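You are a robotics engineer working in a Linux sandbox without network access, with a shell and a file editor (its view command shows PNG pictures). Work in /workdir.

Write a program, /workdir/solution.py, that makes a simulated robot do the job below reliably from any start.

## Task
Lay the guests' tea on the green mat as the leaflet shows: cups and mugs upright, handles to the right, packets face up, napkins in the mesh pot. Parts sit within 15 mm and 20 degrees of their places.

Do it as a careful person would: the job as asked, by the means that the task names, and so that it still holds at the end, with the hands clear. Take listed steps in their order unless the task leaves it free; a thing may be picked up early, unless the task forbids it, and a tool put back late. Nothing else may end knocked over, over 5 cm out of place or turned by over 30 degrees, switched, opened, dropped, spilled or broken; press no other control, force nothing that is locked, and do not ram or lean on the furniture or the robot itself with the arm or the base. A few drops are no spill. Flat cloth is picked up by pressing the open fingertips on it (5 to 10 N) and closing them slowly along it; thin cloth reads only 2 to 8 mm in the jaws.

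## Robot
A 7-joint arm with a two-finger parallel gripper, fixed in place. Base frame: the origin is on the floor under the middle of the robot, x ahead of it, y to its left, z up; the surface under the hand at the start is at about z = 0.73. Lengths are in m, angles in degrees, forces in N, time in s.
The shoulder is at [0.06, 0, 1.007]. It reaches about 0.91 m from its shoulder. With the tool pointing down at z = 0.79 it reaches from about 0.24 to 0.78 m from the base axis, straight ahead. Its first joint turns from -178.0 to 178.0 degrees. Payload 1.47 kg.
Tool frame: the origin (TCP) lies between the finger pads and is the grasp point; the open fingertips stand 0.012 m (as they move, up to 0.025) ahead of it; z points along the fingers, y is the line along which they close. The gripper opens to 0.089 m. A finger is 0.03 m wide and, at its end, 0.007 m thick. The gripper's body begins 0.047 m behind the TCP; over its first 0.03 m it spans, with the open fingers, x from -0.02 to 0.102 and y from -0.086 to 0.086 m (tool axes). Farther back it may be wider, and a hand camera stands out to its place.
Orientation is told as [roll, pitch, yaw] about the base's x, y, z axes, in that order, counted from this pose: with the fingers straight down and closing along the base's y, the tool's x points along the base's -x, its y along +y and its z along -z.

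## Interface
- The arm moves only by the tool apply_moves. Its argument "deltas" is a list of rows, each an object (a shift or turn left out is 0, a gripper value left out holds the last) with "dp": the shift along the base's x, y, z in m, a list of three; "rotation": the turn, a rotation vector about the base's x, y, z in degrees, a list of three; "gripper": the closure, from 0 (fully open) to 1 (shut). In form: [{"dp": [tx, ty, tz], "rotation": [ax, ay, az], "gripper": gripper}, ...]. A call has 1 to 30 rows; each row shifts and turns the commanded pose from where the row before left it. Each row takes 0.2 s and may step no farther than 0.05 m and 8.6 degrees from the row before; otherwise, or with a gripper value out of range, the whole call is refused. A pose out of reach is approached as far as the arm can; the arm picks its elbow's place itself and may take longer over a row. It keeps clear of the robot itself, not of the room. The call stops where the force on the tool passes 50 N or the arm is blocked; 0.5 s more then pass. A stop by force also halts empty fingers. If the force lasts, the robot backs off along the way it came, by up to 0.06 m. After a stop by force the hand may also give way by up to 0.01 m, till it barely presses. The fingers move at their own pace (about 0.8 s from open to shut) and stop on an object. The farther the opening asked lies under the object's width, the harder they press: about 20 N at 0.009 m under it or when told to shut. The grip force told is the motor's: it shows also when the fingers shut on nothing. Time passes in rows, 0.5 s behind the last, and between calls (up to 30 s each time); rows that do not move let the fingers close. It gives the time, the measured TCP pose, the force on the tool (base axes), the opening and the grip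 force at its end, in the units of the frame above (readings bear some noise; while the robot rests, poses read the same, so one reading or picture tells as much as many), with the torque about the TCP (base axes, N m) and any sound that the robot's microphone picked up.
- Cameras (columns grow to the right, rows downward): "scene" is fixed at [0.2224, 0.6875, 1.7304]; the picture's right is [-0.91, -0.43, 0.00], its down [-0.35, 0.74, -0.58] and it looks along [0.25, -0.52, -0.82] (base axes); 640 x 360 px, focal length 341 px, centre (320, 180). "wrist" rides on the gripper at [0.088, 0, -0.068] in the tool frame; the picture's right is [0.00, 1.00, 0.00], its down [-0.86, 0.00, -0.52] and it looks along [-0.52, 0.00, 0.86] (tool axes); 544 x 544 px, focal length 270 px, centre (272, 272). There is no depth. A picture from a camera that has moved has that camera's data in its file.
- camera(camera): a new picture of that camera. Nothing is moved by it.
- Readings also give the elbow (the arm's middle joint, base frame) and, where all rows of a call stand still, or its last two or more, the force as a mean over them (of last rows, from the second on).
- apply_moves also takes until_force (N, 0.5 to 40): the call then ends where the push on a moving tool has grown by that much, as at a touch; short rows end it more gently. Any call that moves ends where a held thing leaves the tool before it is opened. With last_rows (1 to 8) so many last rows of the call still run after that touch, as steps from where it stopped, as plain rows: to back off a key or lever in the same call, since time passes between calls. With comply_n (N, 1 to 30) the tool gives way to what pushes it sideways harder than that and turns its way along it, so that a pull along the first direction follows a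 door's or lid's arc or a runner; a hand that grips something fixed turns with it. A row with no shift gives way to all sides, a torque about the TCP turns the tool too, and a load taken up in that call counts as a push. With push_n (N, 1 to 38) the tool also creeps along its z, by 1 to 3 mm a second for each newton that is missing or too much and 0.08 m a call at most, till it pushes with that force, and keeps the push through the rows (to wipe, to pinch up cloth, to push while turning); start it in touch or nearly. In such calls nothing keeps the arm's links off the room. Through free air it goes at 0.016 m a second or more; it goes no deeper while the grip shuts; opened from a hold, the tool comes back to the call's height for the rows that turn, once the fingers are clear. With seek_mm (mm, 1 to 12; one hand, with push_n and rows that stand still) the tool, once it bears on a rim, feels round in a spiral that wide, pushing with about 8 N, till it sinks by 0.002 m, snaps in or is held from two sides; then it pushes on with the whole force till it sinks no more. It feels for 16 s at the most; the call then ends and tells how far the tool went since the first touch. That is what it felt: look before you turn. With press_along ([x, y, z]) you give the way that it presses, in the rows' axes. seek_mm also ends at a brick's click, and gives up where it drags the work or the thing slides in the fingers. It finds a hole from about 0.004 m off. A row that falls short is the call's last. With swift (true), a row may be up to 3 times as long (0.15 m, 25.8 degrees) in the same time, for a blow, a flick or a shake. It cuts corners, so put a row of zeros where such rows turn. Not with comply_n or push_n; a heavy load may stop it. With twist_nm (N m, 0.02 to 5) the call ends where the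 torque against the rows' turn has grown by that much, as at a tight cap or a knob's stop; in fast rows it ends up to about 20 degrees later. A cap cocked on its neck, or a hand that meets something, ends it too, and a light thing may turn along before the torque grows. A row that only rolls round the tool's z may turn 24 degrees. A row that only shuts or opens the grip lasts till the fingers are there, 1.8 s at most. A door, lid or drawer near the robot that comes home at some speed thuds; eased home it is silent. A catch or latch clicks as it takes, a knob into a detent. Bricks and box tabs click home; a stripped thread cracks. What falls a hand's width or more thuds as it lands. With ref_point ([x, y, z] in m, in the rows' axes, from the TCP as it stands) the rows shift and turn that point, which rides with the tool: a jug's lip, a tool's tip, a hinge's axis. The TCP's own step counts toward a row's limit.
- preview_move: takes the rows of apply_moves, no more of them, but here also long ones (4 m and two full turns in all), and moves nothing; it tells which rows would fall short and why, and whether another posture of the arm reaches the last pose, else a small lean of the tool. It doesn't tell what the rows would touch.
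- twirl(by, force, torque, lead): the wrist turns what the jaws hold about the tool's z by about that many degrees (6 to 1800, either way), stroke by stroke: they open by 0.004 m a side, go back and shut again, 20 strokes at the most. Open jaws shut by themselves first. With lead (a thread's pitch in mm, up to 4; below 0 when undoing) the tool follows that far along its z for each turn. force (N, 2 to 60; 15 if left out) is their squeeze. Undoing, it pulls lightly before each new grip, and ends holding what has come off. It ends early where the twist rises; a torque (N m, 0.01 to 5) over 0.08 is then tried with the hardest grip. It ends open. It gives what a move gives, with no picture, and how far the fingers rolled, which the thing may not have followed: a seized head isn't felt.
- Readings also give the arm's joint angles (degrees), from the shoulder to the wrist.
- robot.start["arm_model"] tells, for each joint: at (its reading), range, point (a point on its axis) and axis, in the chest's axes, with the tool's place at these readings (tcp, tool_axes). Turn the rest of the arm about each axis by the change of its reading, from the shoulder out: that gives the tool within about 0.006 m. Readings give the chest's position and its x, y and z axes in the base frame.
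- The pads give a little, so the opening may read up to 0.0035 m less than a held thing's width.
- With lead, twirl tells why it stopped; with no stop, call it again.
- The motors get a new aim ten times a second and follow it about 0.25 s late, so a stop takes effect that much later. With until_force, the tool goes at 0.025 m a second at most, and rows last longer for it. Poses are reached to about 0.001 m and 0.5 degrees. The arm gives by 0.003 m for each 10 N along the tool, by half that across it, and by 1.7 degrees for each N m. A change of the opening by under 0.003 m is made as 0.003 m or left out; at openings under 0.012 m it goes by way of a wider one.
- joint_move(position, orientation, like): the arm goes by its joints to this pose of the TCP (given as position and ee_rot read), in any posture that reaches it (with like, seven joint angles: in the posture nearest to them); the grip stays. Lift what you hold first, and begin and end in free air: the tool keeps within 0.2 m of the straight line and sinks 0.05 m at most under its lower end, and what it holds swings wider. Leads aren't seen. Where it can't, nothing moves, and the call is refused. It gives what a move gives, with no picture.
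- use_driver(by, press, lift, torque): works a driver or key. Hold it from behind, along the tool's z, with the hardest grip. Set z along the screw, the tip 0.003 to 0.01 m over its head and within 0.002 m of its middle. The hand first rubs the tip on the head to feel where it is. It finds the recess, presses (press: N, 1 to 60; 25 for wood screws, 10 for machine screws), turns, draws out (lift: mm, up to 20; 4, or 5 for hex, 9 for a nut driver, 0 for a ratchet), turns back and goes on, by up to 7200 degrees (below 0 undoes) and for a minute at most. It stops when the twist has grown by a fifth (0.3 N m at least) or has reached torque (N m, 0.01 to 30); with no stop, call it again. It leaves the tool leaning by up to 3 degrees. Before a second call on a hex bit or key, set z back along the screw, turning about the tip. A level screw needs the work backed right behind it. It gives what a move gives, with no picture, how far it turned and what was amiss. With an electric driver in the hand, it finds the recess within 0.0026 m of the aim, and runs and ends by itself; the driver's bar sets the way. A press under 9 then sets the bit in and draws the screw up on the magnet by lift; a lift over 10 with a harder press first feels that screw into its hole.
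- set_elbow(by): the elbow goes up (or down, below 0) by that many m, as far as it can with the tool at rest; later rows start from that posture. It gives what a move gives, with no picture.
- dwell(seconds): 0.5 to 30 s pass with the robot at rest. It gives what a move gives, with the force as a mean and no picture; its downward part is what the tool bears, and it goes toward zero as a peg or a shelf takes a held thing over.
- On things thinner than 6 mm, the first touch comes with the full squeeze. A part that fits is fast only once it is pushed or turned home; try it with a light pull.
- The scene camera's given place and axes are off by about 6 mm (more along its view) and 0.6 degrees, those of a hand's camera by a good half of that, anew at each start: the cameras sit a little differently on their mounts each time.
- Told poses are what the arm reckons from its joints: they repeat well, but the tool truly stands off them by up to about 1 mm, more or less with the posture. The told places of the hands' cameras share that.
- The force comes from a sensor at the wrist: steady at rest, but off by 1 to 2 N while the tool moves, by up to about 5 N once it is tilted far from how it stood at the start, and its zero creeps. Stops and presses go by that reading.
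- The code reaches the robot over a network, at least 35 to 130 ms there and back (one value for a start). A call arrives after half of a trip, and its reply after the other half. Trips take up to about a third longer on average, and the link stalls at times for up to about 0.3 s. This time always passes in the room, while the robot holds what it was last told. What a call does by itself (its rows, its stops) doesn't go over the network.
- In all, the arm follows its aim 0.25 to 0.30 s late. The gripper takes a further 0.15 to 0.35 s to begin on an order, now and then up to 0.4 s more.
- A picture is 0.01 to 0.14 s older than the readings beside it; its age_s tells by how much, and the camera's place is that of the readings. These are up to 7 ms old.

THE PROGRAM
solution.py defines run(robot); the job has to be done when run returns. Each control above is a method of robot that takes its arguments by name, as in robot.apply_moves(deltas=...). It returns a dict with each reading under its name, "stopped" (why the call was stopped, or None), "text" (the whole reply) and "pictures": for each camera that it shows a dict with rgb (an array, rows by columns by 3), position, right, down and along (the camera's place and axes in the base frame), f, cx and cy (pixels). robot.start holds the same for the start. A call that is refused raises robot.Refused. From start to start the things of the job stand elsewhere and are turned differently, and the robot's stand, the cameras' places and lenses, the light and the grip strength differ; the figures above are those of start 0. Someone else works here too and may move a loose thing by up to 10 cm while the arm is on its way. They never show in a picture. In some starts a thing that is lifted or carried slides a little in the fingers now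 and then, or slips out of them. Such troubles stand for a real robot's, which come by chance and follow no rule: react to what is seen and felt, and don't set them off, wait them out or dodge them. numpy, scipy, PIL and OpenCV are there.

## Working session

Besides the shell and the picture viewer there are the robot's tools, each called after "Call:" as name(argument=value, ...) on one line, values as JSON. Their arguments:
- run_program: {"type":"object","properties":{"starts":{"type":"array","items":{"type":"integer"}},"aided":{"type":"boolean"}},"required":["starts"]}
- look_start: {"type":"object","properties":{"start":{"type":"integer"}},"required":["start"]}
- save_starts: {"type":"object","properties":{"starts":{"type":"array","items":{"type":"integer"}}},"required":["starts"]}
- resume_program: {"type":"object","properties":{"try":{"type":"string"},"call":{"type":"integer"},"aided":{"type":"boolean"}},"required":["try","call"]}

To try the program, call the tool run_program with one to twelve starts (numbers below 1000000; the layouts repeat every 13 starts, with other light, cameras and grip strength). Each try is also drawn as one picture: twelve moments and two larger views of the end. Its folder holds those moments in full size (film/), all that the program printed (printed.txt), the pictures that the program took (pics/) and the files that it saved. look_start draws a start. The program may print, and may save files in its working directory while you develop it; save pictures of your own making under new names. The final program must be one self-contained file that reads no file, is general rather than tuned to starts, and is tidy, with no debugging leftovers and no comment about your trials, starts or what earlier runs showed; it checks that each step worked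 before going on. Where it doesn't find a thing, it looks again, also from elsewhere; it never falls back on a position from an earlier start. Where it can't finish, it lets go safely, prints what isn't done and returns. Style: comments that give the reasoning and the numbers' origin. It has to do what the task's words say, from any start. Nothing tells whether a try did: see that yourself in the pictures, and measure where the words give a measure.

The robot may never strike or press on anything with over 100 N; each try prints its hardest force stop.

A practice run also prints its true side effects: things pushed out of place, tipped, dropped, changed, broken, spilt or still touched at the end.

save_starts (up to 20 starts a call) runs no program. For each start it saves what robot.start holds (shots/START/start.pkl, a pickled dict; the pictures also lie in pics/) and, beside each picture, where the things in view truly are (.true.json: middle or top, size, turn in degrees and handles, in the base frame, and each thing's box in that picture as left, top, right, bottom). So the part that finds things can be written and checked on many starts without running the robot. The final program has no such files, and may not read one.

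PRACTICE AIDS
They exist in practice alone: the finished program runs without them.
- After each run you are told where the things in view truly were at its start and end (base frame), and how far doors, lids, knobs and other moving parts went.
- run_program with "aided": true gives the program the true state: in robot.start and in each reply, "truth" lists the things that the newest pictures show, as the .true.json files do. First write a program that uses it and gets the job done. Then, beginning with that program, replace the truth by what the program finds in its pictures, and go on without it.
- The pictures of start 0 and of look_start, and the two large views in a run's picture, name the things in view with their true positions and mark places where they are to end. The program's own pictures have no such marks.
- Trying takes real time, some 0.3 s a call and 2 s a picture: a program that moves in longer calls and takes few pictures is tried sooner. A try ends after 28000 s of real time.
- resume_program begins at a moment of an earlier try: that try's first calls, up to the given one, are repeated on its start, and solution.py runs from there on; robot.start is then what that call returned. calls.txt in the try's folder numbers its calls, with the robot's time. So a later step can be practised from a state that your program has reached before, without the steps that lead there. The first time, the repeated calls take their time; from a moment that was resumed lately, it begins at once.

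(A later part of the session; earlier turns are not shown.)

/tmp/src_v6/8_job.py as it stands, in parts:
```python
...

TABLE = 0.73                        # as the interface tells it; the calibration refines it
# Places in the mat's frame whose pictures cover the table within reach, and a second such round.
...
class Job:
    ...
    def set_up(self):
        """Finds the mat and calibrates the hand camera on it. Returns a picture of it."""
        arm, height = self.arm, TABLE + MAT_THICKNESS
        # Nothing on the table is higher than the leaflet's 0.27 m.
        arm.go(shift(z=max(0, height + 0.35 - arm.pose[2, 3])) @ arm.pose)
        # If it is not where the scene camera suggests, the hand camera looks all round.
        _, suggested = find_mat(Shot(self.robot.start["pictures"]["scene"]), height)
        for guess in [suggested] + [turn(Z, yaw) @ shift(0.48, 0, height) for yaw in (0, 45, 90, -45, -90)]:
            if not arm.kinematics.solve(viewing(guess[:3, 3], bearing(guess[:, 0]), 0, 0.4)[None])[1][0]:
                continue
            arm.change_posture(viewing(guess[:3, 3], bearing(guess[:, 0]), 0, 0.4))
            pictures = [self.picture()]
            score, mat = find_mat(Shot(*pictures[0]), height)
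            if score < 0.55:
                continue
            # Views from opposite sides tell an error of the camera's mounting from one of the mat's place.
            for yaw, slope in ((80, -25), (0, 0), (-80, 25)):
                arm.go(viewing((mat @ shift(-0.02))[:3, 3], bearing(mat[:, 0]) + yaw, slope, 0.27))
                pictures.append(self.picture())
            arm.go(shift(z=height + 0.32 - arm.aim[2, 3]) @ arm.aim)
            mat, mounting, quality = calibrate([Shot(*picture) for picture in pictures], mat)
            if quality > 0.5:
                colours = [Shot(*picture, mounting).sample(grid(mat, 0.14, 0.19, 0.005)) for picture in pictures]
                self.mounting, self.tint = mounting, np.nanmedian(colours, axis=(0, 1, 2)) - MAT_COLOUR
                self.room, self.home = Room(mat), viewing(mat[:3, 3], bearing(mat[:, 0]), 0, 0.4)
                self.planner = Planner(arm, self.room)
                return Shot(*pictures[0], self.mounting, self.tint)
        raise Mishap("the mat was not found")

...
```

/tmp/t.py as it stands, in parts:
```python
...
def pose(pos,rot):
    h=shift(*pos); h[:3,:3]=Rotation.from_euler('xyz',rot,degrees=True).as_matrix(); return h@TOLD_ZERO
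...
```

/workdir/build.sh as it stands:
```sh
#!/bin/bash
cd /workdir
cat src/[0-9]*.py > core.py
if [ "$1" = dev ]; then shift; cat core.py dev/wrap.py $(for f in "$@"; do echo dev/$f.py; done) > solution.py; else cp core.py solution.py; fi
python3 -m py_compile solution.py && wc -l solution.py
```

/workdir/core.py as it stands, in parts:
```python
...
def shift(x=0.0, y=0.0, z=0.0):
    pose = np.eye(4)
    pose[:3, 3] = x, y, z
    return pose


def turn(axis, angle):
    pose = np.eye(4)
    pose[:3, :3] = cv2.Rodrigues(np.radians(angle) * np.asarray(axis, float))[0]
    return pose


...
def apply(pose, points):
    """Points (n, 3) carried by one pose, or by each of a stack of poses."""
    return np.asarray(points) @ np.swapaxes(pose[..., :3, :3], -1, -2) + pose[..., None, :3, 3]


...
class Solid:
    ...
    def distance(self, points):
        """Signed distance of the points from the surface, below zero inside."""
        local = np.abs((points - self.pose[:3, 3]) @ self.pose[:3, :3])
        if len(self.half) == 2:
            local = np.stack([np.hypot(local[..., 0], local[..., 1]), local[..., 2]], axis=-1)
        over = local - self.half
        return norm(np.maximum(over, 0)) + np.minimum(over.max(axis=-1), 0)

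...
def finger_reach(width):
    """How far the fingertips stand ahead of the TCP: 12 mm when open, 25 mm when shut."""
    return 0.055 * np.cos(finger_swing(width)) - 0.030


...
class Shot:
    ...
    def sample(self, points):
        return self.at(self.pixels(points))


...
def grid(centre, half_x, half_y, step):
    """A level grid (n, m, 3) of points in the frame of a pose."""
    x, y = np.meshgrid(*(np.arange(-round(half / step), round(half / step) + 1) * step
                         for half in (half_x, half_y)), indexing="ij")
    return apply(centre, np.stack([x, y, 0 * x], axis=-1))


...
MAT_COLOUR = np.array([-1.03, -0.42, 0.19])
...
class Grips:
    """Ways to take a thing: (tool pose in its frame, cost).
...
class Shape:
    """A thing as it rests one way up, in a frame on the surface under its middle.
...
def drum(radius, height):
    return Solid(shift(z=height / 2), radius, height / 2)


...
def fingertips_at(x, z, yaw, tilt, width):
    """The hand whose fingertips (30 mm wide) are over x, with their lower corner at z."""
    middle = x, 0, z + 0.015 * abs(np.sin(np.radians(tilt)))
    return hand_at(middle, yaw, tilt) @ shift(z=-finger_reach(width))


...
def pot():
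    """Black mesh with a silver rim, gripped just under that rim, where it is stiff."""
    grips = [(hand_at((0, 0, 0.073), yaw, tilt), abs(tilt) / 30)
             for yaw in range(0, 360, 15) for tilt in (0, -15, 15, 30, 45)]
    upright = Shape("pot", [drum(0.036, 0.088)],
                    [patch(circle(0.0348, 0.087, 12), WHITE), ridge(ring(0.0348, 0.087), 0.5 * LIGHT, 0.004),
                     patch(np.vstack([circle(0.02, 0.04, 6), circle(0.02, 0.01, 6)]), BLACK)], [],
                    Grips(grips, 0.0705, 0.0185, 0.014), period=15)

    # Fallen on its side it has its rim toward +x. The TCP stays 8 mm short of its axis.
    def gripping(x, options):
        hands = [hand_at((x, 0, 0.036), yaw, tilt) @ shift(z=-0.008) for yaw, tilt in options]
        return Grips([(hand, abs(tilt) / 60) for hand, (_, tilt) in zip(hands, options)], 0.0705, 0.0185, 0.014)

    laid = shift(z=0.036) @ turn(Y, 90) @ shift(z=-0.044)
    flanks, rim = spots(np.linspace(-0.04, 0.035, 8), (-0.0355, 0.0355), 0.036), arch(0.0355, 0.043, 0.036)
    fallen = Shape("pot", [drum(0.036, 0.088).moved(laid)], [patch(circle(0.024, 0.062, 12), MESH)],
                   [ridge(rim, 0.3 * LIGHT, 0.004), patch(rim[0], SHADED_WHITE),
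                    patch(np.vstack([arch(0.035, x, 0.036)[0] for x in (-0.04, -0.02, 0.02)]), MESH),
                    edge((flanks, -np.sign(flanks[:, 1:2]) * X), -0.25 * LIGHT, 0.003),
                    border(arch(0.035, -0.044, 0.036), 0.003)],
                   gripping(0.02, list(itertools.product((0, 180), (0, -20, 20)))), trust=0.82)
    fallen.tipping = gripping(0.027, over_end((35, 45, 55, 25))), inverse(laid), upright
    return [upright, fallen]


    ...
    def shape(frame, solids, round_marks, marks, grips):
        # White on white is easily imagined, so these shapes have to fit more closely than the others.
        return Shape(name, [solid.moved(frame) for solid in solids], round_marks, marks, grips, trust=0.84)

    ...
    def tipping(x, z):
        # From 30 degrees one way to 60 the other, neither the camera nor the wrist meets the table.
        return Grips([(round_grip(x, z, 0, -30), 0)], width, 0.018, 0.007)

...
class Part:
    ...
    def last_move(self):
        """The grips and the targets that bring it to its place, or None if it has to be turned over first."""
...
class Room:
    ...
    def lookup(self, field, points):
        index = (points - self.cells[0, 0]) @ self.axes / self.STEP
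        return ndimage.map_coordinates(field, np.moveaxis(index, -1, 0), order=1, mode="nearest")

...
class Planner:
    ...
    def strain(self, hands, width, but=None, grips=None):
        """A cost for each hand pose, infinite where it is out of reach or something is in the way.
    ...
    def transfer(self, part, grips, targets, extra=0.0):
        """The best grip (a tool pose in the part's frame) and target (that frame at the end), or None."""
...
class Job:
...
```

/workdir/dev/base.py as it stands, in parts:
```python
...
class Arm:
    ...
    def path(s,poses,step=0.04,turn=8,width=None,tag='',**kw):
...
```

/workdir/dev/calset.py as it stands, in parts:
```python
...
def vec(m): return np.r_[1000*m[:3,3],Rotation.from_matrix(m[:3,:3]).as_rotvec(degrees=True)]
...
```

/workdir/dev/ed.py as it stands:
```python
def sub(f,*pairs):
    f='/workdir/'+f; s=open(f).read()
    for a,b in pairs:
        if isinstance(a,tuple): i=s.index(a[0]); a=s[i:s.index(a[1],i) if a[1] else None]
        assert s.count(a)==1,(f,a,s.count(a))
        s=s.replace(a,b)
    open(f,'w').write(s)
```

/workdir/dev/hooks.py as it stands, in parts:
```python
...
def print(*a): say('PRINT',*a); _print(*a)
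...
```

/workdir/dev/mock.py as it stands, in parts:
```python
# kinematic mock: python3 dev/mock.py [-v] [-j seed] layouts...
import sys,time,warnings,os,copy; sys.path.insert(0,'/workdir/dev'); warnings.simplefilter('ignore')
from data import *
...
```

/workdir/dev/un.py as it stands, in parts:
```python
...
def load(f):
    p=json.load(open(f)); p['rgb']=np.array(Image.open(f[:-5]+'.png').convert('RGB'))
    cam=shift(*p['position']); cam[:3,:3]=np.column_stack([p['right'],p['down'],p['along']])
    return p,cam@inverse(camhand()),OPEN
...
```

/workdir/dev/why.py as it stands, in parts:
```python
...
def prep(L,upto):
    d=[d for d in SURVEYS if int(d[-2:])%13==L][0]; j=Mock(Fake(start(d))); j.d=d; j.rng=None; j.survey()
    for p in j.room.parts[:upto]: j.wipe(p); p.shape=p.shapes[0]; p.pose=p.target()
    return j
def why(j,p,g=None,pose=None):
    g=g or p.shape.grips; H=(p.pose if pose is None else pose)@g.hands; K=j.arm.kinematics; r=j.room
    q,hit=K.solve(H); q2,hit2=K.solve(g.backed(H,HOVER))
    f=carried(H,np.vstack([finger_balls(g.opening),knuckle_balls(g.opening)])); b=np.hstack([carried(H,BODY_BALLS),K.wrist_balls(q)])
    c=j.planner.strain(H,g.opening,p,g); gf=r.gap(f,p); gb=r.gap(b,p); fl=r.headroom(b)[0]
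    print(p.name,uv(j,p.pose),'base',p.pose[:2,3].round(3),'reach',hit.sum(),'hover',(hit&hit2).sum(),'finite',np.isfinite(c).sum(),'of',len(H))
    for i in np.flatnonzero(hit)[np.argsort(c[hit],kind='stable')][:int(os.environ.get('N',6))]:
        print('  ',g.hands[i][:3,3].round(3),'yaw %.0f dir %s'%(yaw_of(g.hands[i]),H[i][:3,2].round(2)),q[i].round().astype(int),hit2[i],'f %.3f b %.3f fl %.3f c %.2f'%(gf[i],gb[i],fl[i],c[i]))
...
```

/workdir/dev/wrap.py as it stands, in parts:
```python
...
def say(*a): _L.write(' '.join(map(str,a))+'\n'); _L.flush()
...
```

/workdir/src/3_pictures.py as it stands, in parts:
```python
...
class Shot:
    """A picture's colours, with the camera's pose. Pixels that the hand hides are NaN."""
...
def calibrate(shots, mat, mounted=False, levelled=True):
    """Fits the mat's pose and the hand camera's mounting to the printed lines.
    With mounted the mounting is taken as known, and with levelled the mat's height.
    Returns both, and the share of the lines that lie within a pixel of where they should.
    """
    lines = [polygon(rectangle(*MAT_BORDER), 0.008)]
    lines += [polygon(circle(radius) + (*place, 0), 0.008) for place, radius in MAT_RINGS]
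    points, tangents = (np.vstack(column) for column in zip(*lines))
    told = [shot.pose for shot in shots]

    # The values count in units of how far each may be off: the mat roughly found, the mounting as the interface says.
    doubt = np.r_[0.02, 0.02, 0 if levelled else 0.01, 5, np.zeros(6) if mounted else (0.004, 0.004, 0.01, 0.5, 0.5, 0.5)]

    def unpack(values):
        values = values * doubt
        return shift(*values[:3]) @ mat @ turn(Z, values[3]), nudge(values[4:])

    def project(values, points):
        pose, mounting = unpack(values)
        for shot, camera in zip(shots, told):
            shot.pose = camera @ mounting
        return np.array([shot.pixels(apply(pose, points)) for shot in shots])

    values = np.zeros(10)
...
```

```bash
cd /workdir && cat > /tmp/e.py <<'EOF'
import sys; sys.path.insert(0,'/workdir/dev')
from ed import sub
sub('src/3_pictures.py',
 (('    # The values count in units','    def unpack(values):'),
  '''    # The values count in units of how far each may be off: the mat roughly found, the mounting as the interface says.
    doubt = np.array([0.02, 0.02, 0.01, 5, 0.004, 0.004, 0.01, 0.5, 0.5, 0.5])
    doubt[2] *= not levelled
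    doubt[4:] *= not mounted

'''))
sub('src/8_job.py',
 ('TABLE = 0.73                        # as the interface tells it; the calibration refines it','TABLE = 0.73                        # as the interface tells it; the calibration checks it'),
 ('''            mat, mounting, quality = calibrate([Shot(*picture) for picture in pictures], mat)
''','''            told, free = (calibrate([Shot(*picture) for picture in pictures], mat, levelled=levelled)
                          for levelled in (True, False))
            # Half a degree of error in the arm passes for 8 mm of height, but leaves a worse fit than the usual 0.93.
            mat, mounting, quality = free if free[2] > max(0.88, told[2] + 0.05) else told
'''))
EOF
python3 /tmp/e.py && ./build.sh && awk 'length>120' solution.py; cat dev/mock.py; cat dev/all.sh; cat dev/hooks.py dev/res.py dev/wrap.py
```

```text
2022 solution.py
# kinematic mock: python3 dev/mock.py [-v] [-j seed] layouts...
import sys,time,warnings,os,copy; sys.path.insert(0,'/workdir/dev'); warnings.simplefilter('ignore')
from data import *
import core
class Fake:
    Refused=RuntimeError
    def __init__(s,st):
        s.start=st; s.K=Kinematics(st); s.q=np.array(st['joint angles'],float); s.aim=pose_of(st); s.w=OPEN; s.obj=0; s.rows=s.calls=0; s.min6=99; s.max3=0
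    def rep(s):
        s.calls+=1; p=s.K.forward(s.q[None])[0][0]
        return {'position':p[:3,3].tolist(),'ee_rot':Rotation.from_matrix((p@inverse(TOLD_ZERO))[:3,:3]).as_euler('xyz',degrees=True).tolist(),'joint angles':s.q.tolist(),'grip_width':s.w,'grasp_force':0,'stopped':None}
    def step(s):
        for _ in range(4):
            t,p,a=s.K.forward(s.q[None]); t,p,a=t[0],p[0],a[0]
            e=np.r_[s.aim[:3,3]-t[:3,3],.25*Rotation.from_matrix(s.aim[:3,:3]@t[:3,:3].T).as_rotvec()]
            J=np.hstack([np.cross(a,t[:3,3]-p),.25*a]).T
            s.q=np.clip(s.q+np.clip(np.degrees(J.T@np.linalg.solve(J@J.T+1e-4*np.eye(6),e)),-10,10),s.K.low-6,s.K.high+6)
        s.min6=min(s.min6,s.q[5]); s.max3=max(s.max3,abs(s.q[2]))
    def apply_moves(s,deltas,until_force=None,**k):
        assert 1<=len(deltas)<=30
        for r in deltas:
            s.rows+=1
            if 'gripper' in r: s.w=max(OPEN*(1-r['gripper']),s.obj); continue
            assert norm(np.array(r['dp']))<.05 and norm(np.array(r.setdefault('rotation',[0,0,0])))<8.6,r
            a=turn(r['rotation'],1.)@s.aim; a[:3,3]=s.aim[:3,3]+r['dp']; s.aim=a; s.step()
        return s.rep()
    def set_elbow(s,by): s.q=s.K.refine(s.aim[None],s.q[None],12)[0][0]; return s.rep()
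    def joint_move(s,position,orientation,like):
        s.aim=pose_of({'position':position,'ee_rot':orientation}); s.q=s.K.refine(s.aim[None],np.array([like]),12)[0][0]; return s.rep()
core.print=print
V='-v' in sys.argv
def uv(j,p): q=inverse(j.room.mat)@p; return '(%.2f %.2f %.0f)'%(*q[:2,3],bearing(q[:,0]) if abs(q[2,0])<.5 else bearing(-q[:,2]))
class Mock(Job):
    def survey(s):
        c='/tmp/room_%s.pkl'%s.d[-2:]
        mat,S=survey(s.d,[0,4,5,6,7,8])
        s.room=Room(mat); s.planner=Planner(s.arm,s.room); s.home=viewing(mat[:3,3],bearing(mat[:,0]),0,.4); s.arm.change_posture(s.home)
        r=s.room
        if os.path.exists(c):
            r.fixtures,r.votes,ps=pickle.load(open(c,'rb')); r._measure()
            for p,(i,q) in zip(r.parts,ps): p.shape,p.pose,p.lost=p.shapes[i],q,False
        else:
            s.real=True; s.map_room(S); s.real=False
            pickle.dump((r.fixtures,r.votes,[(p.shapes.index(p.shape),p.pose) for p in r.parts]),open(c,'wb'))
        s.log=[]; s.pics=0
        if s.rng is not None:
            for p in r.parts:
                if s.rng.random()<.5: s.jump(p)
    def jump(s,p):
        r=s.room
        for _ in range(50):
            a=s.rng.uniform(0,360); d=s.rng.uniform(.04,.1); q=shift(*(d*turn(Z,a)[:3,0]))@p.pose@turn(Z,s.rng.uniform(-25,25))
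            pts=apply(q,p.shape.balls[:,:3])
            if min(x.distance(pts).min() for x in r.solids(p))>.01 and r.lookup(r.top.astype(float),pts).min()>.9 and norm(q[:2,3])<.8 and (p.name in('cup','mug') or r.lookup(r.free,pts).min()>0): s.wipe(p); p.pose=q; return
    def wipe(s,p): pass
    def touch(s,goal,force):
        if not s.held and force<=2.5: goal=shift(z=.005 if force==2 else .008)@goal; Job.touch(s,goal,force); return True
        return Job.touch(s,goal,force)
    def draw_near(s,p):
        a=uv(s,p.pose); r=Job.draw_near(s,p)
        if r: s.log.append('DRAW %s %s -> %s %s'%(p.name,a,uv(s,p.pose),s.arm.joints.round())); core.print('draw')
        return r
    real=False
    def recover(s): core.print('mishap',str(sys.exc_info()[1])); Job.recover(s)
    def shoot(s): s.pics+=1
    def finds(s,part,shot,points):
        if s.real: return Job.finds(s,part,shot,points)
        return [(1,part.shape,part.pose)]
    def shows(s,*a): return True
    def face_down(s,*a): return False
    def seize(s,part,grips,hand):
        s.robot.obj=grips.width; Job.seize(s,part,grips,hand); s.robot.obj=0; s.wipe(part)
        q=s.arm.joints
        s.log.append('%s%d %s lean%.0f'%(part.name[:6],(part.shapes+[part.shape]).index(part.shape),uv(s,part.pose),np.degrees(np.arccos(-hand[2,2])))+(' q%s'%q.round().astype(int).tolist() if V else ''))
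    def drive(s,path):
        if s.held:
            P=s.held[0]; B=apply(np.array(path)@inverse(s.held[2]),P.shape.balls[:,:3])[...,2].min(axis=1)-s.room.table
            s.carry=' h %.0f/%.0f/%.0f n%d'%(1e3*B[:8].max(),1e3*B.mean(),1e3*B.max(),len(B)); s.H+=B.tolist(); s.H0.append(B[:8].max())
            s.tracks.append((P.name,(np.array(path)@inverse(s.held[2]))[:,:3,3],B))
        Job.drive(s,path)
    H=[];H0=[];tracks=[]
    def deliver(s,t):
        Job.deliver(s,t); s.log[-1]+=' -> '+uv(s,t)+s.carry+(' q%s'%s.arm.joints.round().astype(int).tolist() if V else '')
_note=Room.note; Room.note=lambda s,shot: shot is None or _note(s,shot)
def one(d,seed=None):
    msgs=[]; core.print=lambda *a:msgs.append(' '.join(a))
    f=Fake(start(d)); j=Mock(f); j.d=d; j.rng=None if seed is None else np.random.default_rng(seed*100+int(d[-2:])); t=time.time()
    try: msgs+=j.work()
    except Mishap as e: msgs.append('FATAL %s'%e)
    from collections import Counter
    print('L%d seed %s grips %d pics %d rows %d calls %d min6 %.0f max3 %.0f h0 %.0f h %.0f/%.0f t %.0f'%(int(d[-2:])%13,seed,len(j.log),j.pics,f.rows,f.calls,f.min6,f.max3,1e3*np.mean(j.H0),1e3*np.mean(j.H),1e3*np.percentile(j.H,90),time.time()-t),dict(Counter(msgs)),[p.name+uv(j,p.pose) for p in j.room.parts if not p.within(*PASSABLE)],flush=True)
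    if V: print('\n'.join('   '+l for l in j.log))
    im=np.zeros((500,800,3),np.uint8); im[:]=(40,40,40); r=j.room
    def px(p): q=apply(inverse(r.mat),np.atleast_2d(p)); return np.column_stack([480-q[:,1]*700,330-q[:,0]*700]).astype(np.int32)
    for c in px(r.cells[r.top]): cv2.circle(im,tuple(c.tolist()),1,(40,60,90),-1)
    for c in px(r.cells[r.top&(r.free==0)]): cv2.circle(im,tuple(c.tolist()),1,(110,110,110),-1)
    for so in r.solids():
        if so.reach<.5: cv2.polylines(im,[cv2.convexHull(px(skin(so)[:,:3]))],True,(255,255,255),1)
    for n,T,B in j.tracks:
        q=px(T)
        for a,b,h in zip(q,q[1:],B[1:]): cv2.line(im,tuple(a.tolist()),tuple(b.tolist()),(0,255,0) if h<.04 else (0,255,255) if h<.07 else (0,128,255) if h<.1 else (0,0,255),1)
    cv2.imwrite('/tmp/track%d.png'%(int(d[-2:])%13),im)
    return j
if __name__=='__main__':
    a=[x for x in sys.argv[1:] if x!='-v']; seed=None
    if a and a[0]=='-j': seed=int(a[1]); a=a[2:]
    for d in SURVEYS:
        if not a or str(int(d[-2:])%13) in a: one(d,seed)
#!/bin/bash
cd /workdir; export OMP_NUM_THREADS=1 OPENBLAS_NUM_THREADS=1
J=""; if [ "$1" = -j ]; then J="-j $2"; shift 2; fi
echo ${@:-0 1 2 3 4 5 6 7 8 9 10 11 12} | tr ' ' '\n' | xargs -P2 -I{} sh -c "timeout 400 python3 dev/mock.py $J {} 2>&1 | tail -3" | sed 's/; looking again//g' | cut -c1-330
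_print=print
def print(*a): say('PRINT',*a); _print(*a)
def _ix(p,sh): return (p.shapes+[sh]).index(sh)
_NAMES={'mug':'banded mug','cup':'banded cup','saucer':'banded saucer','spoon':'brass spoon','pot':'small mesh pot','napkins':'napkin bundle'}
def _true(job,part,near=None):
    n=_NAMES.get(part.name,part.name.replace(' packet',' snack packet')); near=part.pose[:3,3] if near is None else near
    c=[t for t in job.robot.truth or [] if t['name']==n]
    return min(c,key=lambda t:norm(np.array(t['centre'])[:2]-near[:2])) if c else None
def _cmp(job,part):
    t=_true(job,part)
    if t is None: return ''
    y=t['yaw']+(90 if 'packet' in part.name or 'napkin' in part.name else 0); c=np.array(t['centre'],float)
    if part.name in('cup','mug') and t['tilt']%180<20: c[:2]-=np.array([np.cos(np.radians(y)),np.sin(np.radians(y))])*(t['size'][0]-.058)/2
    k=360/part.shape.period
    return 'ERR %s dyaw %.0f tilt %s foot %.3f'%(np.round(1000*(part.pose[:2,3]-c[:2]),1),wrap(k*(bearing(part.pose[:,0])-y))/k if k<3 else 0,t['tilt'],t['foot_top_z'][0])
def _uv(job,p): q=inverse(job.room.mat)@p; return '(%.3f %.3f %.3f %.0f)'%(*q[:3,3],bearing(q[:,0]))
def _hook(cls,name,before=None,after=None):
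    if not hasattr(cls,name): return
    f=getattr(cls,name)
    def g(s,*a,**k):
        if before: before(s,*a,**k)
        t=_time.process_time(); r=f(s,*a,**k); _T[name]=_T.get(name,0)+_time.process_time()-t
        if after: after(s,r,*a,**k)
        return r
    setattr(cls,name,g)
_T={}
def _tag(t): return lambda s,*a,**k:setattr(s.robot,'tag',t+(' '+a[0].name if a and isinstance(a[0],Part) else ''))
_hook(Job,'survey',_tag('survey'),lambda s,r:[say('FOUND',p.name,p.pose is not None and (_uv(s,p.pose),_ix(p,p.shape))) for p in s.room.parts]+[say('FIX',[_uv(s,f.pose) for f in s.room.fixtures[2:]])])
_hook(Job,'hunt',_tag('hunt'),lambda s,r,p:setattr(s.robot,'tag','look '+p.name))
_hook(Job,'look',_tag('look'),lambda s,r,p,*a,**k:say('LOOK',p.name,_ix(p,p.shape),_uv(s,p.pose),_cmp(s,p)))
_hook(Job,'finds',None,lambda s,r,p,*a,**k:s.robot.tag!='survey' and say('  finds',[(round(float(x[0]),2),_ix(p,x[1]),_uv(s,x[2])) for x in r][:4]))
_hook(Job,'fetch',lambda s,p,g,h:(_tag('fetch')(s,p),say('FETCH',p.name,np.round(h[:3,3],3),'yaw %.0f lean %.0f'%(yaw_of(h),np.degrees(np.arccos(-h[2,2]))))))
_hook(Job,'deliver',lambda s,t,*a,**k:say('DELIVER',_uv(s,t)))
for _n in('strain','route','views','transfer','free_spots'): _hook(Planner,_n)
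_hook(Room,'note')
_hook(Job,'recover',lambda s:print('mishap',s.robot.tag,'|',str(__import__('sys').exc_info()[1])[:60]))
_hook(Job,'still_there',None,lambda s,r,p,*a:r or say('NOT THERE',p.name))
_hook(Job,'draw_near',None,lambda s,r,p:say('DRAW',p.name,r))
_hook(Job,'view',lambda s,pt,d,p=None,*a:p is None and setattr(s.robot,'tag','final'))
_touch=Job.touch
def _t(s,goal,force):
    if s.held and DEV_PICS: s.robot.tag='held '+s.held[0].name; s.robot.note=dict(hand=s.held[2],shape=(s.held[0].shapes+[s.held[0].shape]).index(s.held[0].shape)); s.picture()
    return _touch(s,goal,force)
Job.touch=_t
def _sz(s,p,g,h):
    if DEV_PICS: s.robot.tag='at '+p.name; s.robot.note=dict(hand=h,shape=(p.shapes+[p.shape]).index(p.shape)); s.picture()
_hook(Job,'seize',_sz)
_shoot=Job.picture
def _p(s): s.robot.cal=(s.room.mat if s.room else None,s.mounting,s.tint); return _shoot(s)
Job.picture=_p
DEV_PICS=False
_run=run
def run(robot):
    R=Rec(robot)
    try: _run(R)
    except Exception: say(_tb.format_exc()); _print(_tb.format_exc()[-600:])
    say('CPU',{k:round(v,1) for k,v in _T.items()},round(_time.process_time()))
_hook(Job,'face_down',None,lambda s,r,p,sh:say('FACE',r,round(float(rim_light(sh,p.pose)),2)))
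_hook(Room,'move_mat',None,lambda s,r,m:say('MAT MOVED',np.round(m[:3,3],4),round(bearing(m[:,0]),1)))
_hook(Arm,'change_posture',lambda s,p:say('POSTURE',s.joints.round()))

_run2=run
def run(robot):
    if 'scene' not in robot.start.get('pictures',{}):
        robot.start.setdefault('pictures',{})['scene']=robot.camera(camera='scene')['pictures']['scene']
    if 'arm_model' not in robot.start:
        _print('no arm model',list(robot.start))
    _run2(robot)


# ======== dev wrapper
import pickle as _pk, time as _time, traceback as _tb
_L=open('log.txt','w')
def say(*a): _L.write(' '.join(map(str,a))+'\n'); _L.flush()
class Rec:
    def __init__(s,robot): s._r=robot; s.start=robot.start; s.Refused=robot.Refused; s.n=0; s.calls=0; s.last=robot.start; s.truth=robot.start.get('truth'); s.tag=''; s.cal=s.note=None; _pk.dump(robot.start,open('start.pkl','wb'))
    def __getattr__(s,name):
        def f(**kw):
            s.calls+=1
            r=getattr(s._r,name)(**kw)
            if r.get('truth'): s.truth=r['truth']
            if name=='camera':
                P=dict(r['pictures'][kw['camera']]); P['rgb']=cv2.imencode('.png',P['rgb'])[1]
                _pk.dump(dict(P,reading={k:v for k,v in s.last.items() if k not in('pictures','text','truth')},truth=s.truth,call=s.calls,tag=s.tag,cal=s.cal,note=s.note),open('p%03d.pkl'%s.n,'wb')); say('  #%d pic %d %s'%(s.calls,s.n,s.tag)); s.n+=1
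            elif 'position' in r:
                s.last=r; d=kw.get('deltas',[])
                say('  #%d %s n%d%s t%.0f p%s F%s w%.4f/%.0f q%s %s'%(s.calls,name[:5],len(d),' g' if d and 'gripper' in d[0] else ' u' if 'until_force' in kw else '',r['t'],r['position'],r['wrist_force'],r['grip_width'],r['grasp_force'],np.round(r['joint angles']).astype(int).tolist(),(r['stopped'] or '')[:110]),{k:v for k,v in r.items() if 'sound' in k or 'hear' in k} or '')
            return r
        return f
```

```bash
cd /workdir && ls runs/030_start95 | head; cat runs/030_start95/printed.txt; sed -n '715,760p' runs/030_start95/calls.txt | cut -c1-200; cat > /tmp/w.py <<'EOF'
import sys; sys.path.insert(0,'/workdir/dev')
from why import *
j=prep(4,11); p=j.room.parts[11]; print(p.pose[:3,3], j.room.mat[:3,3], [f.pose[:3,3].round(3) for f in j.room.fixtures])
for xy in ((.766,.422),(.744,.401)):
    p.pose=shift(*xy,.73); why(j,p)
    print(j.planner.transfer(p,*p.last_move()) is not None)
EOF
N=10 python3 /tmp/w.py
```

```text
calls.txt
film
film.png
pics
printed.txt
solution.py
Not done: the pot: no grip on it can be reached
Not done: the napkins: the pot for it is not in place
715 1382.6 s apply_moves
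716 1385.0 s apply_moves
717 1387.4 s apply_moves
718 1387.5 s camera
719 1389.7 s apply_moves
720 1392.5 s apply_moves
721 1394.7 s apply_moves
722 1395.6 s set_elbow
723 1395.6 s camera
724 1399.0 s apply_moves
725 1401.0 s apply_moves
726 1402.4 s apply_moves
727 1405.3 s apply_moves
728 1406.5 s apply_moves
729 1409.5 s apply_moves
730 1412.9 s apply_moves
731 1413.0 s camera
732 1416.0 s apply_moves
733 1416.1 s camera
734 1422.6 s apply_moves
735 1422.7 s camera
736 1429.1 s apply_moves
737 1429.2 s camera
738 1435.8 s apply_moves
739 1435.9 s camera
740 1444.3 s apply_moves
741 1447.1 s apply_moves
742 1447.1 s camera
743 1450.6 s apply_moves
744 1453.4 s apply_moves
745 1453.5 s camera
746 1460.6 s apply_moves
747 1460.7 s camera
748 1467.6 s apply_moves
749 1467.7 s camera
750 1474.8 s apply_moves
751 1474.8 s camera
752 1483.7 s apply_moves
753 1486.5 s apply_moves
754 1486.6 s camera
755 1490.2 s apply_moves
756 1493.0 s apply_moves
757 1493.0 s camera
758 1500.2 s apply_moves
759 1500.2 s camera
760 1507.2 s apply_moves
[0.7665382  0.42150179 0.73136403] [0.42652861 0.13517733 0.73536403] [array([0.06, 0.  , 0.9 ]), array([0.03, 0.  , 0.4 ]), array([0.699, 0.127, 0.866]), array([0.718, 0.126, 0.735]), array([0.793, 0.123, 0.864]), array([0.961, 0.073, 0.735])]
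pot (0.34 0.28 -0) base [0.766 0.422] reach 7 hover 7 finite 1 of 120
   [0.    0.    0.073] yaw -15 dir [ 0.68 -0.18 -0.71] [ 40  78  -6  33 -41  48  78] True f 0.014 b 0.046 fl 0.090 c 0.65
   [0.    0.    0.073] yaw 0 dir [ 0.71 -0.   -0.71] [ 39  67 -10  55 -40  26  70] True f 0.003 b 0.031 fl 0.090 c inf
   [0.    0.    0.073] yaw 15 dir [ 0.48  0.13 -0.87] [ 33  71  -2  44 -11  37  25] True f 0.021 b 0.019 fl 0.102 c inf
   [0.    0.    0.073] yaw 30 dir [ 0.43  0.25 -0.87] [31 69  0 48 -1 33  1] True f 0.017 b 0.004 fl 0.102 c inf
   [0.    0.    0.073] yaw 45 dir [ 0.35  0.35 -0.87] [ 29  70   2  44  10  37 -23] True f 0.001 b -0.007 fl 0.102 c inf
   [0.    0.    0.073] yaw 60 dir [ 0.35  0.61 -0.71] [ 23  67  11  57  39  24 -68] True f -0.001 b -0.030 fl 0.090 c inf
   [0.    0.    0.073] yaw 75 dir [ 0.18  0.68 -0.71] [ 22  75   6  38  42  45 -78] True f 0.013 b -0.044 fl 0.090 c inf
True
pot (0.32 0.26 -0) base [0.744 0.401] reach 10 hover 10 finite 0 of 120
   [0.    0.    0.073] yaw 0 dir [ 0.5  -0.   -0.87] [ 35  63  -4  57 -22  37  49] True f -0.011 b 0.011 fl 0.102 c inf
   [0.    0.    0.073] yaw 0 dir [ 0.71 -0.   -0.71] [ 41  59 -13  69 -46  21  77] True f -0.007 b 0.012 fl 0.090 c inf
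   [0.    0.    0.073] yaw 15 dir [ 0.48  0.13 -0.87] [ 33  60  -3  63 -13  28  27] True f -0.001 b -0.000 fl 0.102 c inf
   [0.    0.    0.073] yaw 30 dir [ 0.43  0.25 -0.87] [30 59  0 66  0 25  1] True f 0.016 b -0.008 fl 0.102 c inf
   [0.    0.    0.073] yaw 45 dir [ 0.35  0.35 -0.87] [ 28  60   3  64  12  28 -26] True f 0.014 b -0.020 fl 0.102 c inf
   [0.    0.    0.073] yaw 60 dir [ 0.25  0.43 -0.87] [ 25  63   4  57  21  37 -48] True f -0.003 b -0.034 fl 0.102 c inf
   [0.    0.    0.073] yaw 75 dir [ 0.13  0.48 -0.87] [ 24  70   4  43  25  50 -64] True f 0.007 b -0.034 fl 0.102 c inf
   [0.    0.    0.073] yaw 75 dir [ 0.18  0.68 -0.71] [ 20  64   8  58  48  39 -87] True f -0.008 b -0.031 fl 0.090 c inf
   [0.    0.    0.073] yaw -15 dir [ 0.48 -0.13 -0.87] [ 37  70  -3  42 -26  51  65] True f -0.005 b 0.019 fl 0.102 c inf
   [0.    0.    0.073] yaw -15 dir [ 0.68 -0.18 -0.71] [ 41  64  -8  58 -48  40  87] True f -0.005 b 0.022 fl 0.090 c inf
False
```

```bash
cd /workdir && cat > dev/cover.py <<'EOF'
"""Share of displaced places (within 10 cm, on the table) at which no grip is within reach; fixtures only."""
import sys; sys.path.insert(0,'/workdir/dev')
from why import *
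def options(p):
    s=p.shape; G=[s.grips,s.spare_grips,s.presses]
    if s.tipping: G.append(s.tipping[0])
    return [g for g in G if g]
def ok(j,p): return any(np.isfinite(j.planner.strain(p.pose@g.hands,g.opening,p,g)).any() for g in options(p))
if __name__=='__main__':
    kinds=os.environ.get('K','').split(','); N=int(os.environ.get('N',30))
    for L in map(int,sys.argv[1:]):
        j=prep(L,0); r=j.room; rng=np.random.default_rng(L); parts=r.parts; r.parts=[]
        out=[]
        for p in parts:
            if kinds!=[''] and not any(k in p.name for k in kinds): continue
            P=p.pose; n=0; bad=[]
            for _ in range(N*4):
                a=rng.uniform(0,360); d=rng.uniform(.01,.1); q=shift(*(d*turn(Z,a)[:3,0]))@P@turn(Z,rng.uniform(-30,30))
                pts=apply(q,p.shape.balls[:,:3])
                if min(x.distance(pts).min() for x in r.fixtures)<.004 or r.lookup(r.top.astype(float),pts).min()<.9: continue
                p.pose=q; n+=1
                if not ok(j,p): bad.append((round(q[0,3],2),round(q[1,3],2),round(1000*min(x.distance(pts).min() for x in r.fixtures))))
                if n==N: break
            if bad: out.append('%s(%.2f %.2f) %d/%d %s'%(p.name,*P[:2,3],len(bad),n,' '.join('%.2f,%.2f,%d'%b for b in bad[:4])))
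        print('L%d'%L,'\n    '.join(out),flush=True)
EOF
export OMP_NUM_THREADS=1 OPENBLAS_NUM_THREADS=1; time (echo 0 1 2 3 4 5 6 7 8 9 10 11 12 | tr ' ' '\n' | xargs -P2 -I{} python3 dev/cover.py {})
```

```text
L0 spoon(0.66 0.60) 6/30 0.64,0.67,285 0.64,0.64,287 0.69,0.64,239 0.72,0.65,205
    pot(0.75 0.40) 3/30 0.81,0.35,23 0.84,0.40,73 0.80,0.46,124
L1 
L3 
L2 
L4 pot(0.77 0.42) 16/30 0.77,0.39,25 0.76,0.40,35 0.79,0.39,25 0.84,0.43,25
L5 spoon(0.76 0.40) 1/30 0.85,0.42,46
L6 spoon(0.86 0.33) 9/30 0.95,0.38,19 0.89,0.33,24 0.88,0.39,80 0.90,0.33,16
L7 
L8 pot(0.75 0.40) 3/30 0.82,0.46,102 0.85,0.38,70 0.84,0.35,47
L9 spoon(0.32 0.77) 1/30 0.29,0.87,133
L10 
L11 
L12 
real	1m14.655s
user	2m19.179s
sys	0m0.831s
```

```bash
cd /workdir && cat > /tmp/e.py <<'EOF'
import sys; sys.path.insert(0,'/workdir/dev')
from ed import sub
sub('src/5_things.py',
 ('''    upright = Shape("pot", [drum(0.036, 0.088)],
''','''    # Where there is no room for the open jaws, they pinch its wall, with a corner of the pads 20 mm down.
    # The flat pads span 6 mm of its curve.
    pinches = [(turn(Z, yaw) @ shift(y=0.0325 * side) @ fingertips_at(tilt / 8000, 0.068, 0, tilt, 0.006), tilt / 30)
               for yaw in range(0, 360, 15) for side in (-1, 1) for tilt in (0, 20, 35, 45)]
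    upright = Shape("pot", [drum(0.036, 0.088)],
'''),
 ('''                    Grips(grips, 0.0705, 0.0185, 0.014), period=15)
''','''                    Grips(grips, 0.0705, 0.0185, 0.014), Grips(pinches, 0.006, 0.016, 0.012), period=15)
'''))
EOF
python3 /tmp/e.py && ./build.sh && python3 - <<'EOF'
import sys; sys.path.insert(0,'/workdir')
from core import *
for tilt in (0,20,35,45):
    h=fingertips_at(0,0.068,0,tilt,0.006); tip=finger_reach(.006)
    pts=apply(h,np.array([(x,0,tip-b) for x in np.linspace(-.015,.015,31) for b in np.linspace(0,.06,61)]))
    q=pts[pts[:,2]<.088]; print(tilt,q[:,0].min().round(4),q[:,0].max().round(4),((q[:,0].min()+q[:,0].max())/2).round(4), 'sag', (.035-np.sqrt(.035**2-(np.ptp(q[:,0])/2)**2)).round(4))
EOF
export OMP_NUM_THREADS=1; K=pot N=60 python3 dev/cover.py 0 4 8
```

```text
2026 solution.py
0 -0.015 0.015 0.0 sag 0.0034
20 -0.0213 0.0141 -0.0036 sag 0.0048
35 -0.0261 0.0123 -0.0069 sag 0.0057
45 -0.0304 0.0092 -0.0106 sag 0.0061
L0 
L4 pot(0.77 0.42) 7/60 0.83,0.40,30 0.86,0.45,12 0.82,0.47,50 0.84,0.48,37
L8 pot(0.75 0.40) 1/60 0.84,0.43,81
```

```bash
cd /workdir && cat > /tmp/e.py <<'EOF'
import sys; sys.path.insert(0,'/workdir/dev')
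from ed import sub
sub('src/5_things.py',
 (('    # Where there is no room for the open jaws','    upright = Shape("pot"'),
 '''    # Where there is no room for the open jaws, they pinch its wall, 20 mm deep and centred at half that depth.
    # Over the pads' width the wall curves by up to 6 mm.
    pinches = [(turn(Z, yaw) @ shift(y=0.0325 * side)
                @ fingertips_at(0.01 * np.tan(np.radians(tilt)), 0.068, 0, tilt, 0.006), tilt / 30)
               for yaw in range(0, 360, 15) for side in (-1, 1) for tilt in (0, 20, 35, 45)]
'''))
EOF
python3 /tmp/e.py && ./build.sh dev hooks res
```

```text
2116 solution.py
```

Call:
resume_program(try="030_start95", call=731, aided=true)

```text
start 95: the program ran to its end; ended at 1505 s after 60 calls; force stops 0; side effects: none; picture: runs/033_start95/film.png
truly, at the start (base frame, m): banded saucer middle [0.34, -0.147, 0.74], turned 180.0 degrees; banded cup middle [0.317, 0.515, 0.762], turned -172.0 degrees; banded mug middle [0.424, 0.518, 0.77], turned -172.0 degrees; brass spoon middle [0.475, 0.236, 0.737], turned -160.0 degrees; banded saucer middle [0.346, -0.291, 0.74], turned -128.0 degrees; banded cup middle [0.32, 0.423, 0.762], turned 179.0 degrees; banded mug middle [0.427, 0.426, 0.77], turned 179.0 degrees; brass spoon middle [0.397, 0.307, 0.737], turned 178.0 degrees; orange snack packet middle [0.507, -0.209, 0.741], turned -92.0 degrees; purple snack packet middle [0.522, -0.315, 0.741], turned -90.0 degrees; blue snack packet middle [0.504, -0.123, 0.741], turned -89.0 degrees; small mesh pot middle [0.766, 0.422, 0.774], turned 92.0 degrees; napkin bundle middle [0.722, -0.177, 0.739], turned 27.0 degrees; tea setting leaflet middle [0.719, 0.125, 0.863], turned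 -93.0 degrees; green tea mat middle [0.427, 0.135, 0.732], turned -90.0 degrees
truly, at the end (base frame, m): banded saucer middle [0.349, 0.276, 0.744], turned 147.0 degrees; banded cup middle [0.348, 0.265, 0.766], turned -88.0 degrees; banded mug middle [0.512, 0.288, 0.77], turned -88.0 degrees; brass spoon middle [0.352, -0.044, 0.737], turned 0.0 degrees; banded saucer middle [0.352, 0.029, 0.744], turned -128.0 degrees; banded cup middle [0.352, 0.019, 0.766], turned -88.0 degrees; banded mug middle [0.513, -0.031, 0.77], turned -90.0 degrees; brass spoon middle [0.349, 0.202, 0.737], turned 0.0 degrees; orange snack packet middle [0.509, 0.21, 0.745], turned -90.0 degrees; purple snack packet middle [0.509, 0.136, 0.745], turned -90.0 degrees; blue snack packet middle [0.51, 0.059, 0.745], turned -90.0 degrees; small mesh pot middle [0.744, 0.401, 0.774], turned 87.0 degrees; napkin bundle middle [0.722, -0.177, 0.739], turned 27.0 degrees
truly, parts that move: yellow mailer right inner wall turns from 90 (shut) to 0 (open) degrees: 0 at the start, 0 to 0 on the way, 0 at the end; yellow mailer right wall top turns from 90 (shut) to 0 (open) degrees: 0 at the start, 0 to 0 on the way, 0 at the end
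Not done: the setting was given up, since the leaflet was not found, so no way is known to be free
```

```bash
cd /workdir && ls runs/033_start95 | head -30; cut -c1-170 runs/033_start95/log.txt | head -40; cat > /tmp/w.py <<'EOF'
import sys; sys.path.insert(0,'/workdir/dev')
from calset import *
np.set_printoptions(precision=2,suppress=True,linewidth=200)
d='/workdir/runs/033_start95'
for f in sorted(glob.glob(d+'/p0*.pkl'))[:8]:
    p=pickle.load(open(f,'rb')); print(f[-8:],p['tag'],p['cal'] and p['cal'][0] is not None and (vec(p['cal'][0]),vec(p['cal'][1]),p['cal'][2]))
EOF
python3 /tmp/w.py
```

```text
calls.txt
film
film.png
log.txt
p000.pkl
p001.pkl
p002.pkl
p003.pkl
p004.pkl
p005.pkl
p006.pkl
p007.pkl
p008.pkl
p009.pkl
p010.pkl
p011.pkl
p012.pkl
p013.pkl
p014.pkl
pics
printed.txt
solution.py
start.pkl
  #1 apply n8 t1414 p[0.6346, 0.4341, 0.9906] F[0.1, -0.4, -0.3] w0.0840/0 q[44, 58, -8, 28, -7, 87, 63]  
POSTURE [44. 58. -8. 28. -7. 87. 63.]
  #2 joint n0 t1418 p[0.3541, 0.1349, 1.0443] F[0.5, 0.1, -0.3] w0.0840/0 q[28, -43, 1, 145, -7, 64, 32]  
  #3 pic 0 survey
  #4 apply n8 t1421 p[0.3811, 0.1405, 0.9846] F[0.2, -0.1, -0.6] w0.0840/0 q[39, -28, -14, 140, -6, 64, -11]  
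  #5 apply n8 t1423 p[0.4078, 0.1462, 0.9255] F[0.3, -0.3, -0.1] w0.0840/0 q[44, -11, -17, 135, -12, 62, -46]  
  #6 set_e n0 t1424 p[0.4077, 0.1461, 0.9257] F[0.2, -0.3, -0.4] w0.0840/0 q[44, -11, -17, 135, -12, 62, -46]  
  #7 pic 1 survey
  #8 apply n8 t1426 p[0.3712, 0.1374, 0.9189] F[0.4, -0.5, -0.1] w0.0840/0 q[39, -26, -15, 151, -7, 51, -8]  
  #9 apply n7 t1428 p[0.3391, 0.1302, 0.9145] F[0.3, -0.7, -0.7] w0.0840/0 q[27, -41, 3, 165, -9, 42, 35]  
  #10 pic 2 survey
  #11 apply n8 t1431 p[0.3602, 0.1969, 0.8923] F[0.5, 0.2, -0.4] w0.0840/0 q[5, -21, 42, 151, -20, 45, 100]  
  #12 set_e n0 t1432 p[0.3603, 0.1968, 0.8923] F[0.2, -0.1, -0.6] w0.0840/0 q[19, -18, 28, 150, -28, 47, 105]  
  #13 apply n8 t1434 p[0.382, 0.2634, 0.8693] F[0.3, 0.0, -0.6] w0.0840/0 q[24, 23, 34, 112, -37, 87, 154]  
  #14 set_e n0 t1435 p[0.3815, 0.2638, 0.8698] F[0.2, 0.3, -0.3] w0.0840/0 q[40, 20, 16, 112, -32, 84, 150]  
  #15 pic 3 survey
  #16 apply n10 t1438 p[0.3811, 0.264, 1.0544] F[0.3, 0.0, -0.9] w0.0840/0 q[41, 10, 17, 95, -30, 107, 137]  
  #17 set_e n0 t1439 p[0.3813, 0.264, 1.0543] F[0.1, 0.0, -0.7] w0.0840/0 q[41, 10, 17, 95, -30, 107, 138]  
  #18 apply n12 t1442 p[0.4099, 0.1088, 1.0512] F[0.5, -0.4, -0.3] w0.0840/0 q[27, -10, 4, 114, -20, 92, 93]  
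  #19 apply n12 t1445 p[0.4024, -0.0622, 1.0472] F[0.3, -0.1, -0.5] w0.0840/0 q[18, -29, -17, 130, -19, 78, 51]  
  #20 set_e n0 t1446 p[0.4026, -0.0619, 1.0475] F[0.3, 0.0, -0.5] w0.0840/0 q[18, -28, -17, 130, -19, 78, 51]  
  #21 apply n11 t1449 p[0.3735, -0.1911, 1.0443] F[0.5, 0.0, -0.5] w0.0840/0 q[15, -44, -34, 139, -31, 66, 25]  
  #22 set_e n0 t1450 p[0.3735, -0.1911, 1.044] F[0.4, 0.0, -0.2] w0.0840/0 q[-11, -37, -16, 140, -13, 60, 10]  
  #23 pic 4 survey
  #24 apply n9 t1453 p[0.5268, -0.2136, 1.0444] F[0.2, -0.3, -0.7] w0.0840/0 q[-6, -6, -16, 116, -8, 54, 6]  
  #25 set_e n0 t1454 p[0.5263, -0.2135, 1.0441] F[0.5, -0.2, -0.6] w0.0840/0 q[-6, -6, -16, 116, -8, 54, 6]  
  #26 apply n8 t1456 p[0.6672, -0.2024, 1.0442] F[0.3, -0.1, -0.7] w0.0840/0 q[-7, 20, -14, 84, 6, 61, -4]  
  #27 pic 5 survey
  #28 apply n10 t1459 p[0.6762, -0.0268, 1.0449] F[0.0, -0.3, -0.9] w0.0840/0 q[3, 15, -7, 91, 2, 59, -2]  
  #29 apply n9 t1461 p[0.6416, 0.1236, 1.0445] F[0.3, -0.2, -0.3] w0.0840/0 q[12, 10, 0, 97, 0, 57, 0]  
  #30 pic 6 survey
  #31 apply n10 t1464 p[0.6629, 0.2988, 1.0387] F[-0.1, -0.4, -0.2] w0.0840/0 q[21, 23, 7, 83, -4, 53, 2]  
  #32 apply n9 t1466 p[0.6294, 0.462, 1.0339] F[0.0, -0.1, -0.6] w0.0840/0 q[32, 34, 11, 69, -8, 52, 4]  
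  #33 pic 7 survey
  #34 apply n8 t1469 p[0.494, 0.491, 1.0392] F[0.2, -0.5, -0.5] w0.0840/0 q[36, 20, 15, 87, -9, 54, 4]  
  #35 set_e n0 t1470 p[0.4943, 0.4909, 1.0396] F[0.9, -0.3, -0.3] w0.0840/0 q[36, 20, 15, 86, -8, 54, 4]  
  #36 apply n7 t1472 p[0.3858, 0.4802, 1.0444] F[0.1, -0.4, -0.6] w0.0840/0 q[38, 8, 20, 100, -3, 56, 2]  
  #37 set_e n0 t1473 p[0.3862, 0.4802, 1.0445] F[-0.1, -0.4, -0.6] w0.0840/0 q[38, 8, 20, 100, -3, 56, 2]  
  #38 pic 8 survey
  #39 apply n12 t1479 p[0.3701, 0.6758, 1.0336] F[0.5, -0.3, -0.4] w0.0840/0 q[54, 38, 19, 64, -16, 54, 7]  
p000.pkl survey False
p001.pkl survey False
p002.pkl survey False
p003.pkl survey False
p004.pkl survey (array([426.64, 134.43, 734.  ,   0.  ,   0.  ,   0.54]), array([-2.2 ,  1.97, -6.98,  0.01,  0.09, -0.43]), array([5.34, 0.29, 0.02]))
p005.pkl survey (array([426.64, 134.43, 734.  ,   0.  ,   0.  ,   0.54]), array([-2.2 ,  1.97, -6.98,  0.01,  0.09, -0.43]), array([5.34, 0.29, 0.02]))
p006.pkl survey (array([426.64, 134.43, 734.  ,   0.  ,   0.  ,   0.54]), array([-2.2 ,  1.97, -6.98,  0.01,  0.09, -0.43]), array([5.34, 0.29, 0.02]))
p007.pkl survey (array([426.64, 134.43, 734.  ,   0.  ,   0.  ,   0.54]), array([-2.2 ,  1.97, -6.98,  0.01,  0.09, -0.43]), array([5.34, 0.29, 0.02]))
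```

```bash
cd /workdir && cat >> dev/res.py <<'EOF'
_su=Job.set_up
def _su2(s):
    shot=_su(s); c=shot.sample(grid(s.room.mat,0.14,0.19,0.005)).reshape(-1,3); c=c[np.isfinite(c[:,0])]
    c=c[c[:,1]<np.percentile(c[:,1],45)]; d=np.median(c,axis=0)-MAT_COLOUR+(0.03,0.01,0); say('TINT',s.tint,d)
    s.tint=s.tint+d; shot.colours-=d.astype(np.float32); return shot
Job.set_up=_su2
EOF
./build.sh dev hooks res
```

```text
2122 solution.py
```

Call:
resume_program(try="030_start95", call=731, aided=true)

```text
start 95: the program ran to its end; ended at 3410 s after 1102 calls; force stops 0; side effects: none; picture: runs/034_start95/film.png
truly, at the start (base frame, m): banded saucer middle [0.34, -0.147, 0.74], turned 180.0 degrees; banded cup middle [0.317, 0.515, 0.762], turned -172.0 degrees; banded mug middle [0.424, 0.518, 0.77], turned -172.0 degrees; brass spoon middle [0.475, 0.236, 0.737], turned -160.0 degrees; banded saucer middle [0.346, -0.291, 0.74], turned -128.0 degrees; banded cup middle [0.32, 0.423, 0.762], turned 179.0 degrees; banded mug middle [0.427, 0.426, 0.77], turned 179.0 degrees; brass spoon middle [0.397, 0.307, 0.737], turned 178.0 degrees; orange snack packet middle [0.507, -0.209, 0.741], turned -92.0 degrees; purple snack packet middle [0.522, -0.315, 0.741], turned -90.0 degrees; blue snack packet middle [0.504, -0.123, 0.741], turned -89.0 degrees; small mesh pot middle [0.766, 0.422, 0.774], turned 92.0 degrees; napkin bundle middle [0.722, -0.177, 0.739], turned 27.0 degrees; tea setting leaflet middle [0.719, 0.125, 0.863], turned -93.0 degrees; green tea mat middle [0.427, 0.135, 0.732], turned -90.0 degrees
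truly, at the end (base frame, m): banded saucer middle [0.35, 0.279, 0.744], turned 145.0 degrees; banded cup middle [0.347, 0.27, 0.77], turned -91.0 degrees; banded mug middle [0.512, 0.288, 0.77], turned -88.0 degrees; brass spoon middle [0.349, 0.203, 0.737], turned 1.0 degrees; banded saucer middle [0.351, 0.278, 0.748], turned -127.0 degrees; banded cup middle [0.28, 0.327, 0.756], turned -151.0 degrees; banded mug middle [0.513, -0.03, 0.77], turned -89.0 degrees; brass spoon middle [0.351, -0.043, 0.737], turned 1.0 degrees; orange snack packet middle [0.509, 0.21, 0.745], turned -90.0 degrees; purple snack packet middle [0.509, 0.136, 0.745], turned -90.0 degrees; blue snack packet middle [0.51, 0.057, 0.745], turned -98.0 degrees; small mesh pot middle [0.383, 0.134, 0.778], turned 116.0 degrees; napkin bundle middle [0.38, 0.134, 0.796], turned 91.0 degrees; green tea mat middle [0.427, 0.135, 0.732], turned -90.0 degrees; tea setting leaflet middle [0.719, 0.125, 0.863], turned -93.0 degrees; cup tray middle [0.376, 0.471, 0.738], turned -89.0 degrees
truly, parts that move: yellow mailer right inner wall turns from 90 (shut) to 0 (open) degrees: 0 at the start, 0 to 0 on the way, 0 at the end; yellow mailer right wall top turns from 90 (shut) to 0 (open) degrees: 0 at the start, 0 to 0 on the way, 0 at the end
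mishap fetch mug | the arm stopped (it fell short)
mishap fetch mug | it met something on the way down
mishap fetch spoon | the jaws did not close on it
mishap fetch saucer | it is no longer where it was
mishap fetch saucer | it is no longer where it was
mishap final | it is nowhere to be seen
mishap final | it is nowhere to be seen
mishap final | it is nowhere to be seen
mishap final | it is nowhere to be seen
mishap fetch cup | it met something on the way down
mishap final | it is not to be seen
mishap final | it is nowhere to be seen
mishap final | it is nowhere to be seen
mishap final | it is nowhere to be seen
mishap final | it is nowhere to be seen
mishap final | it is nowhere to be seen
mishap final | it is nowhere to be seen
mishap final | it is nowhere to be seen
mishap final | it is nowhere to be seen
Not done: the saucer: it is nowhere to be seen
Not done: the cup: the saucer for it is not in place
```

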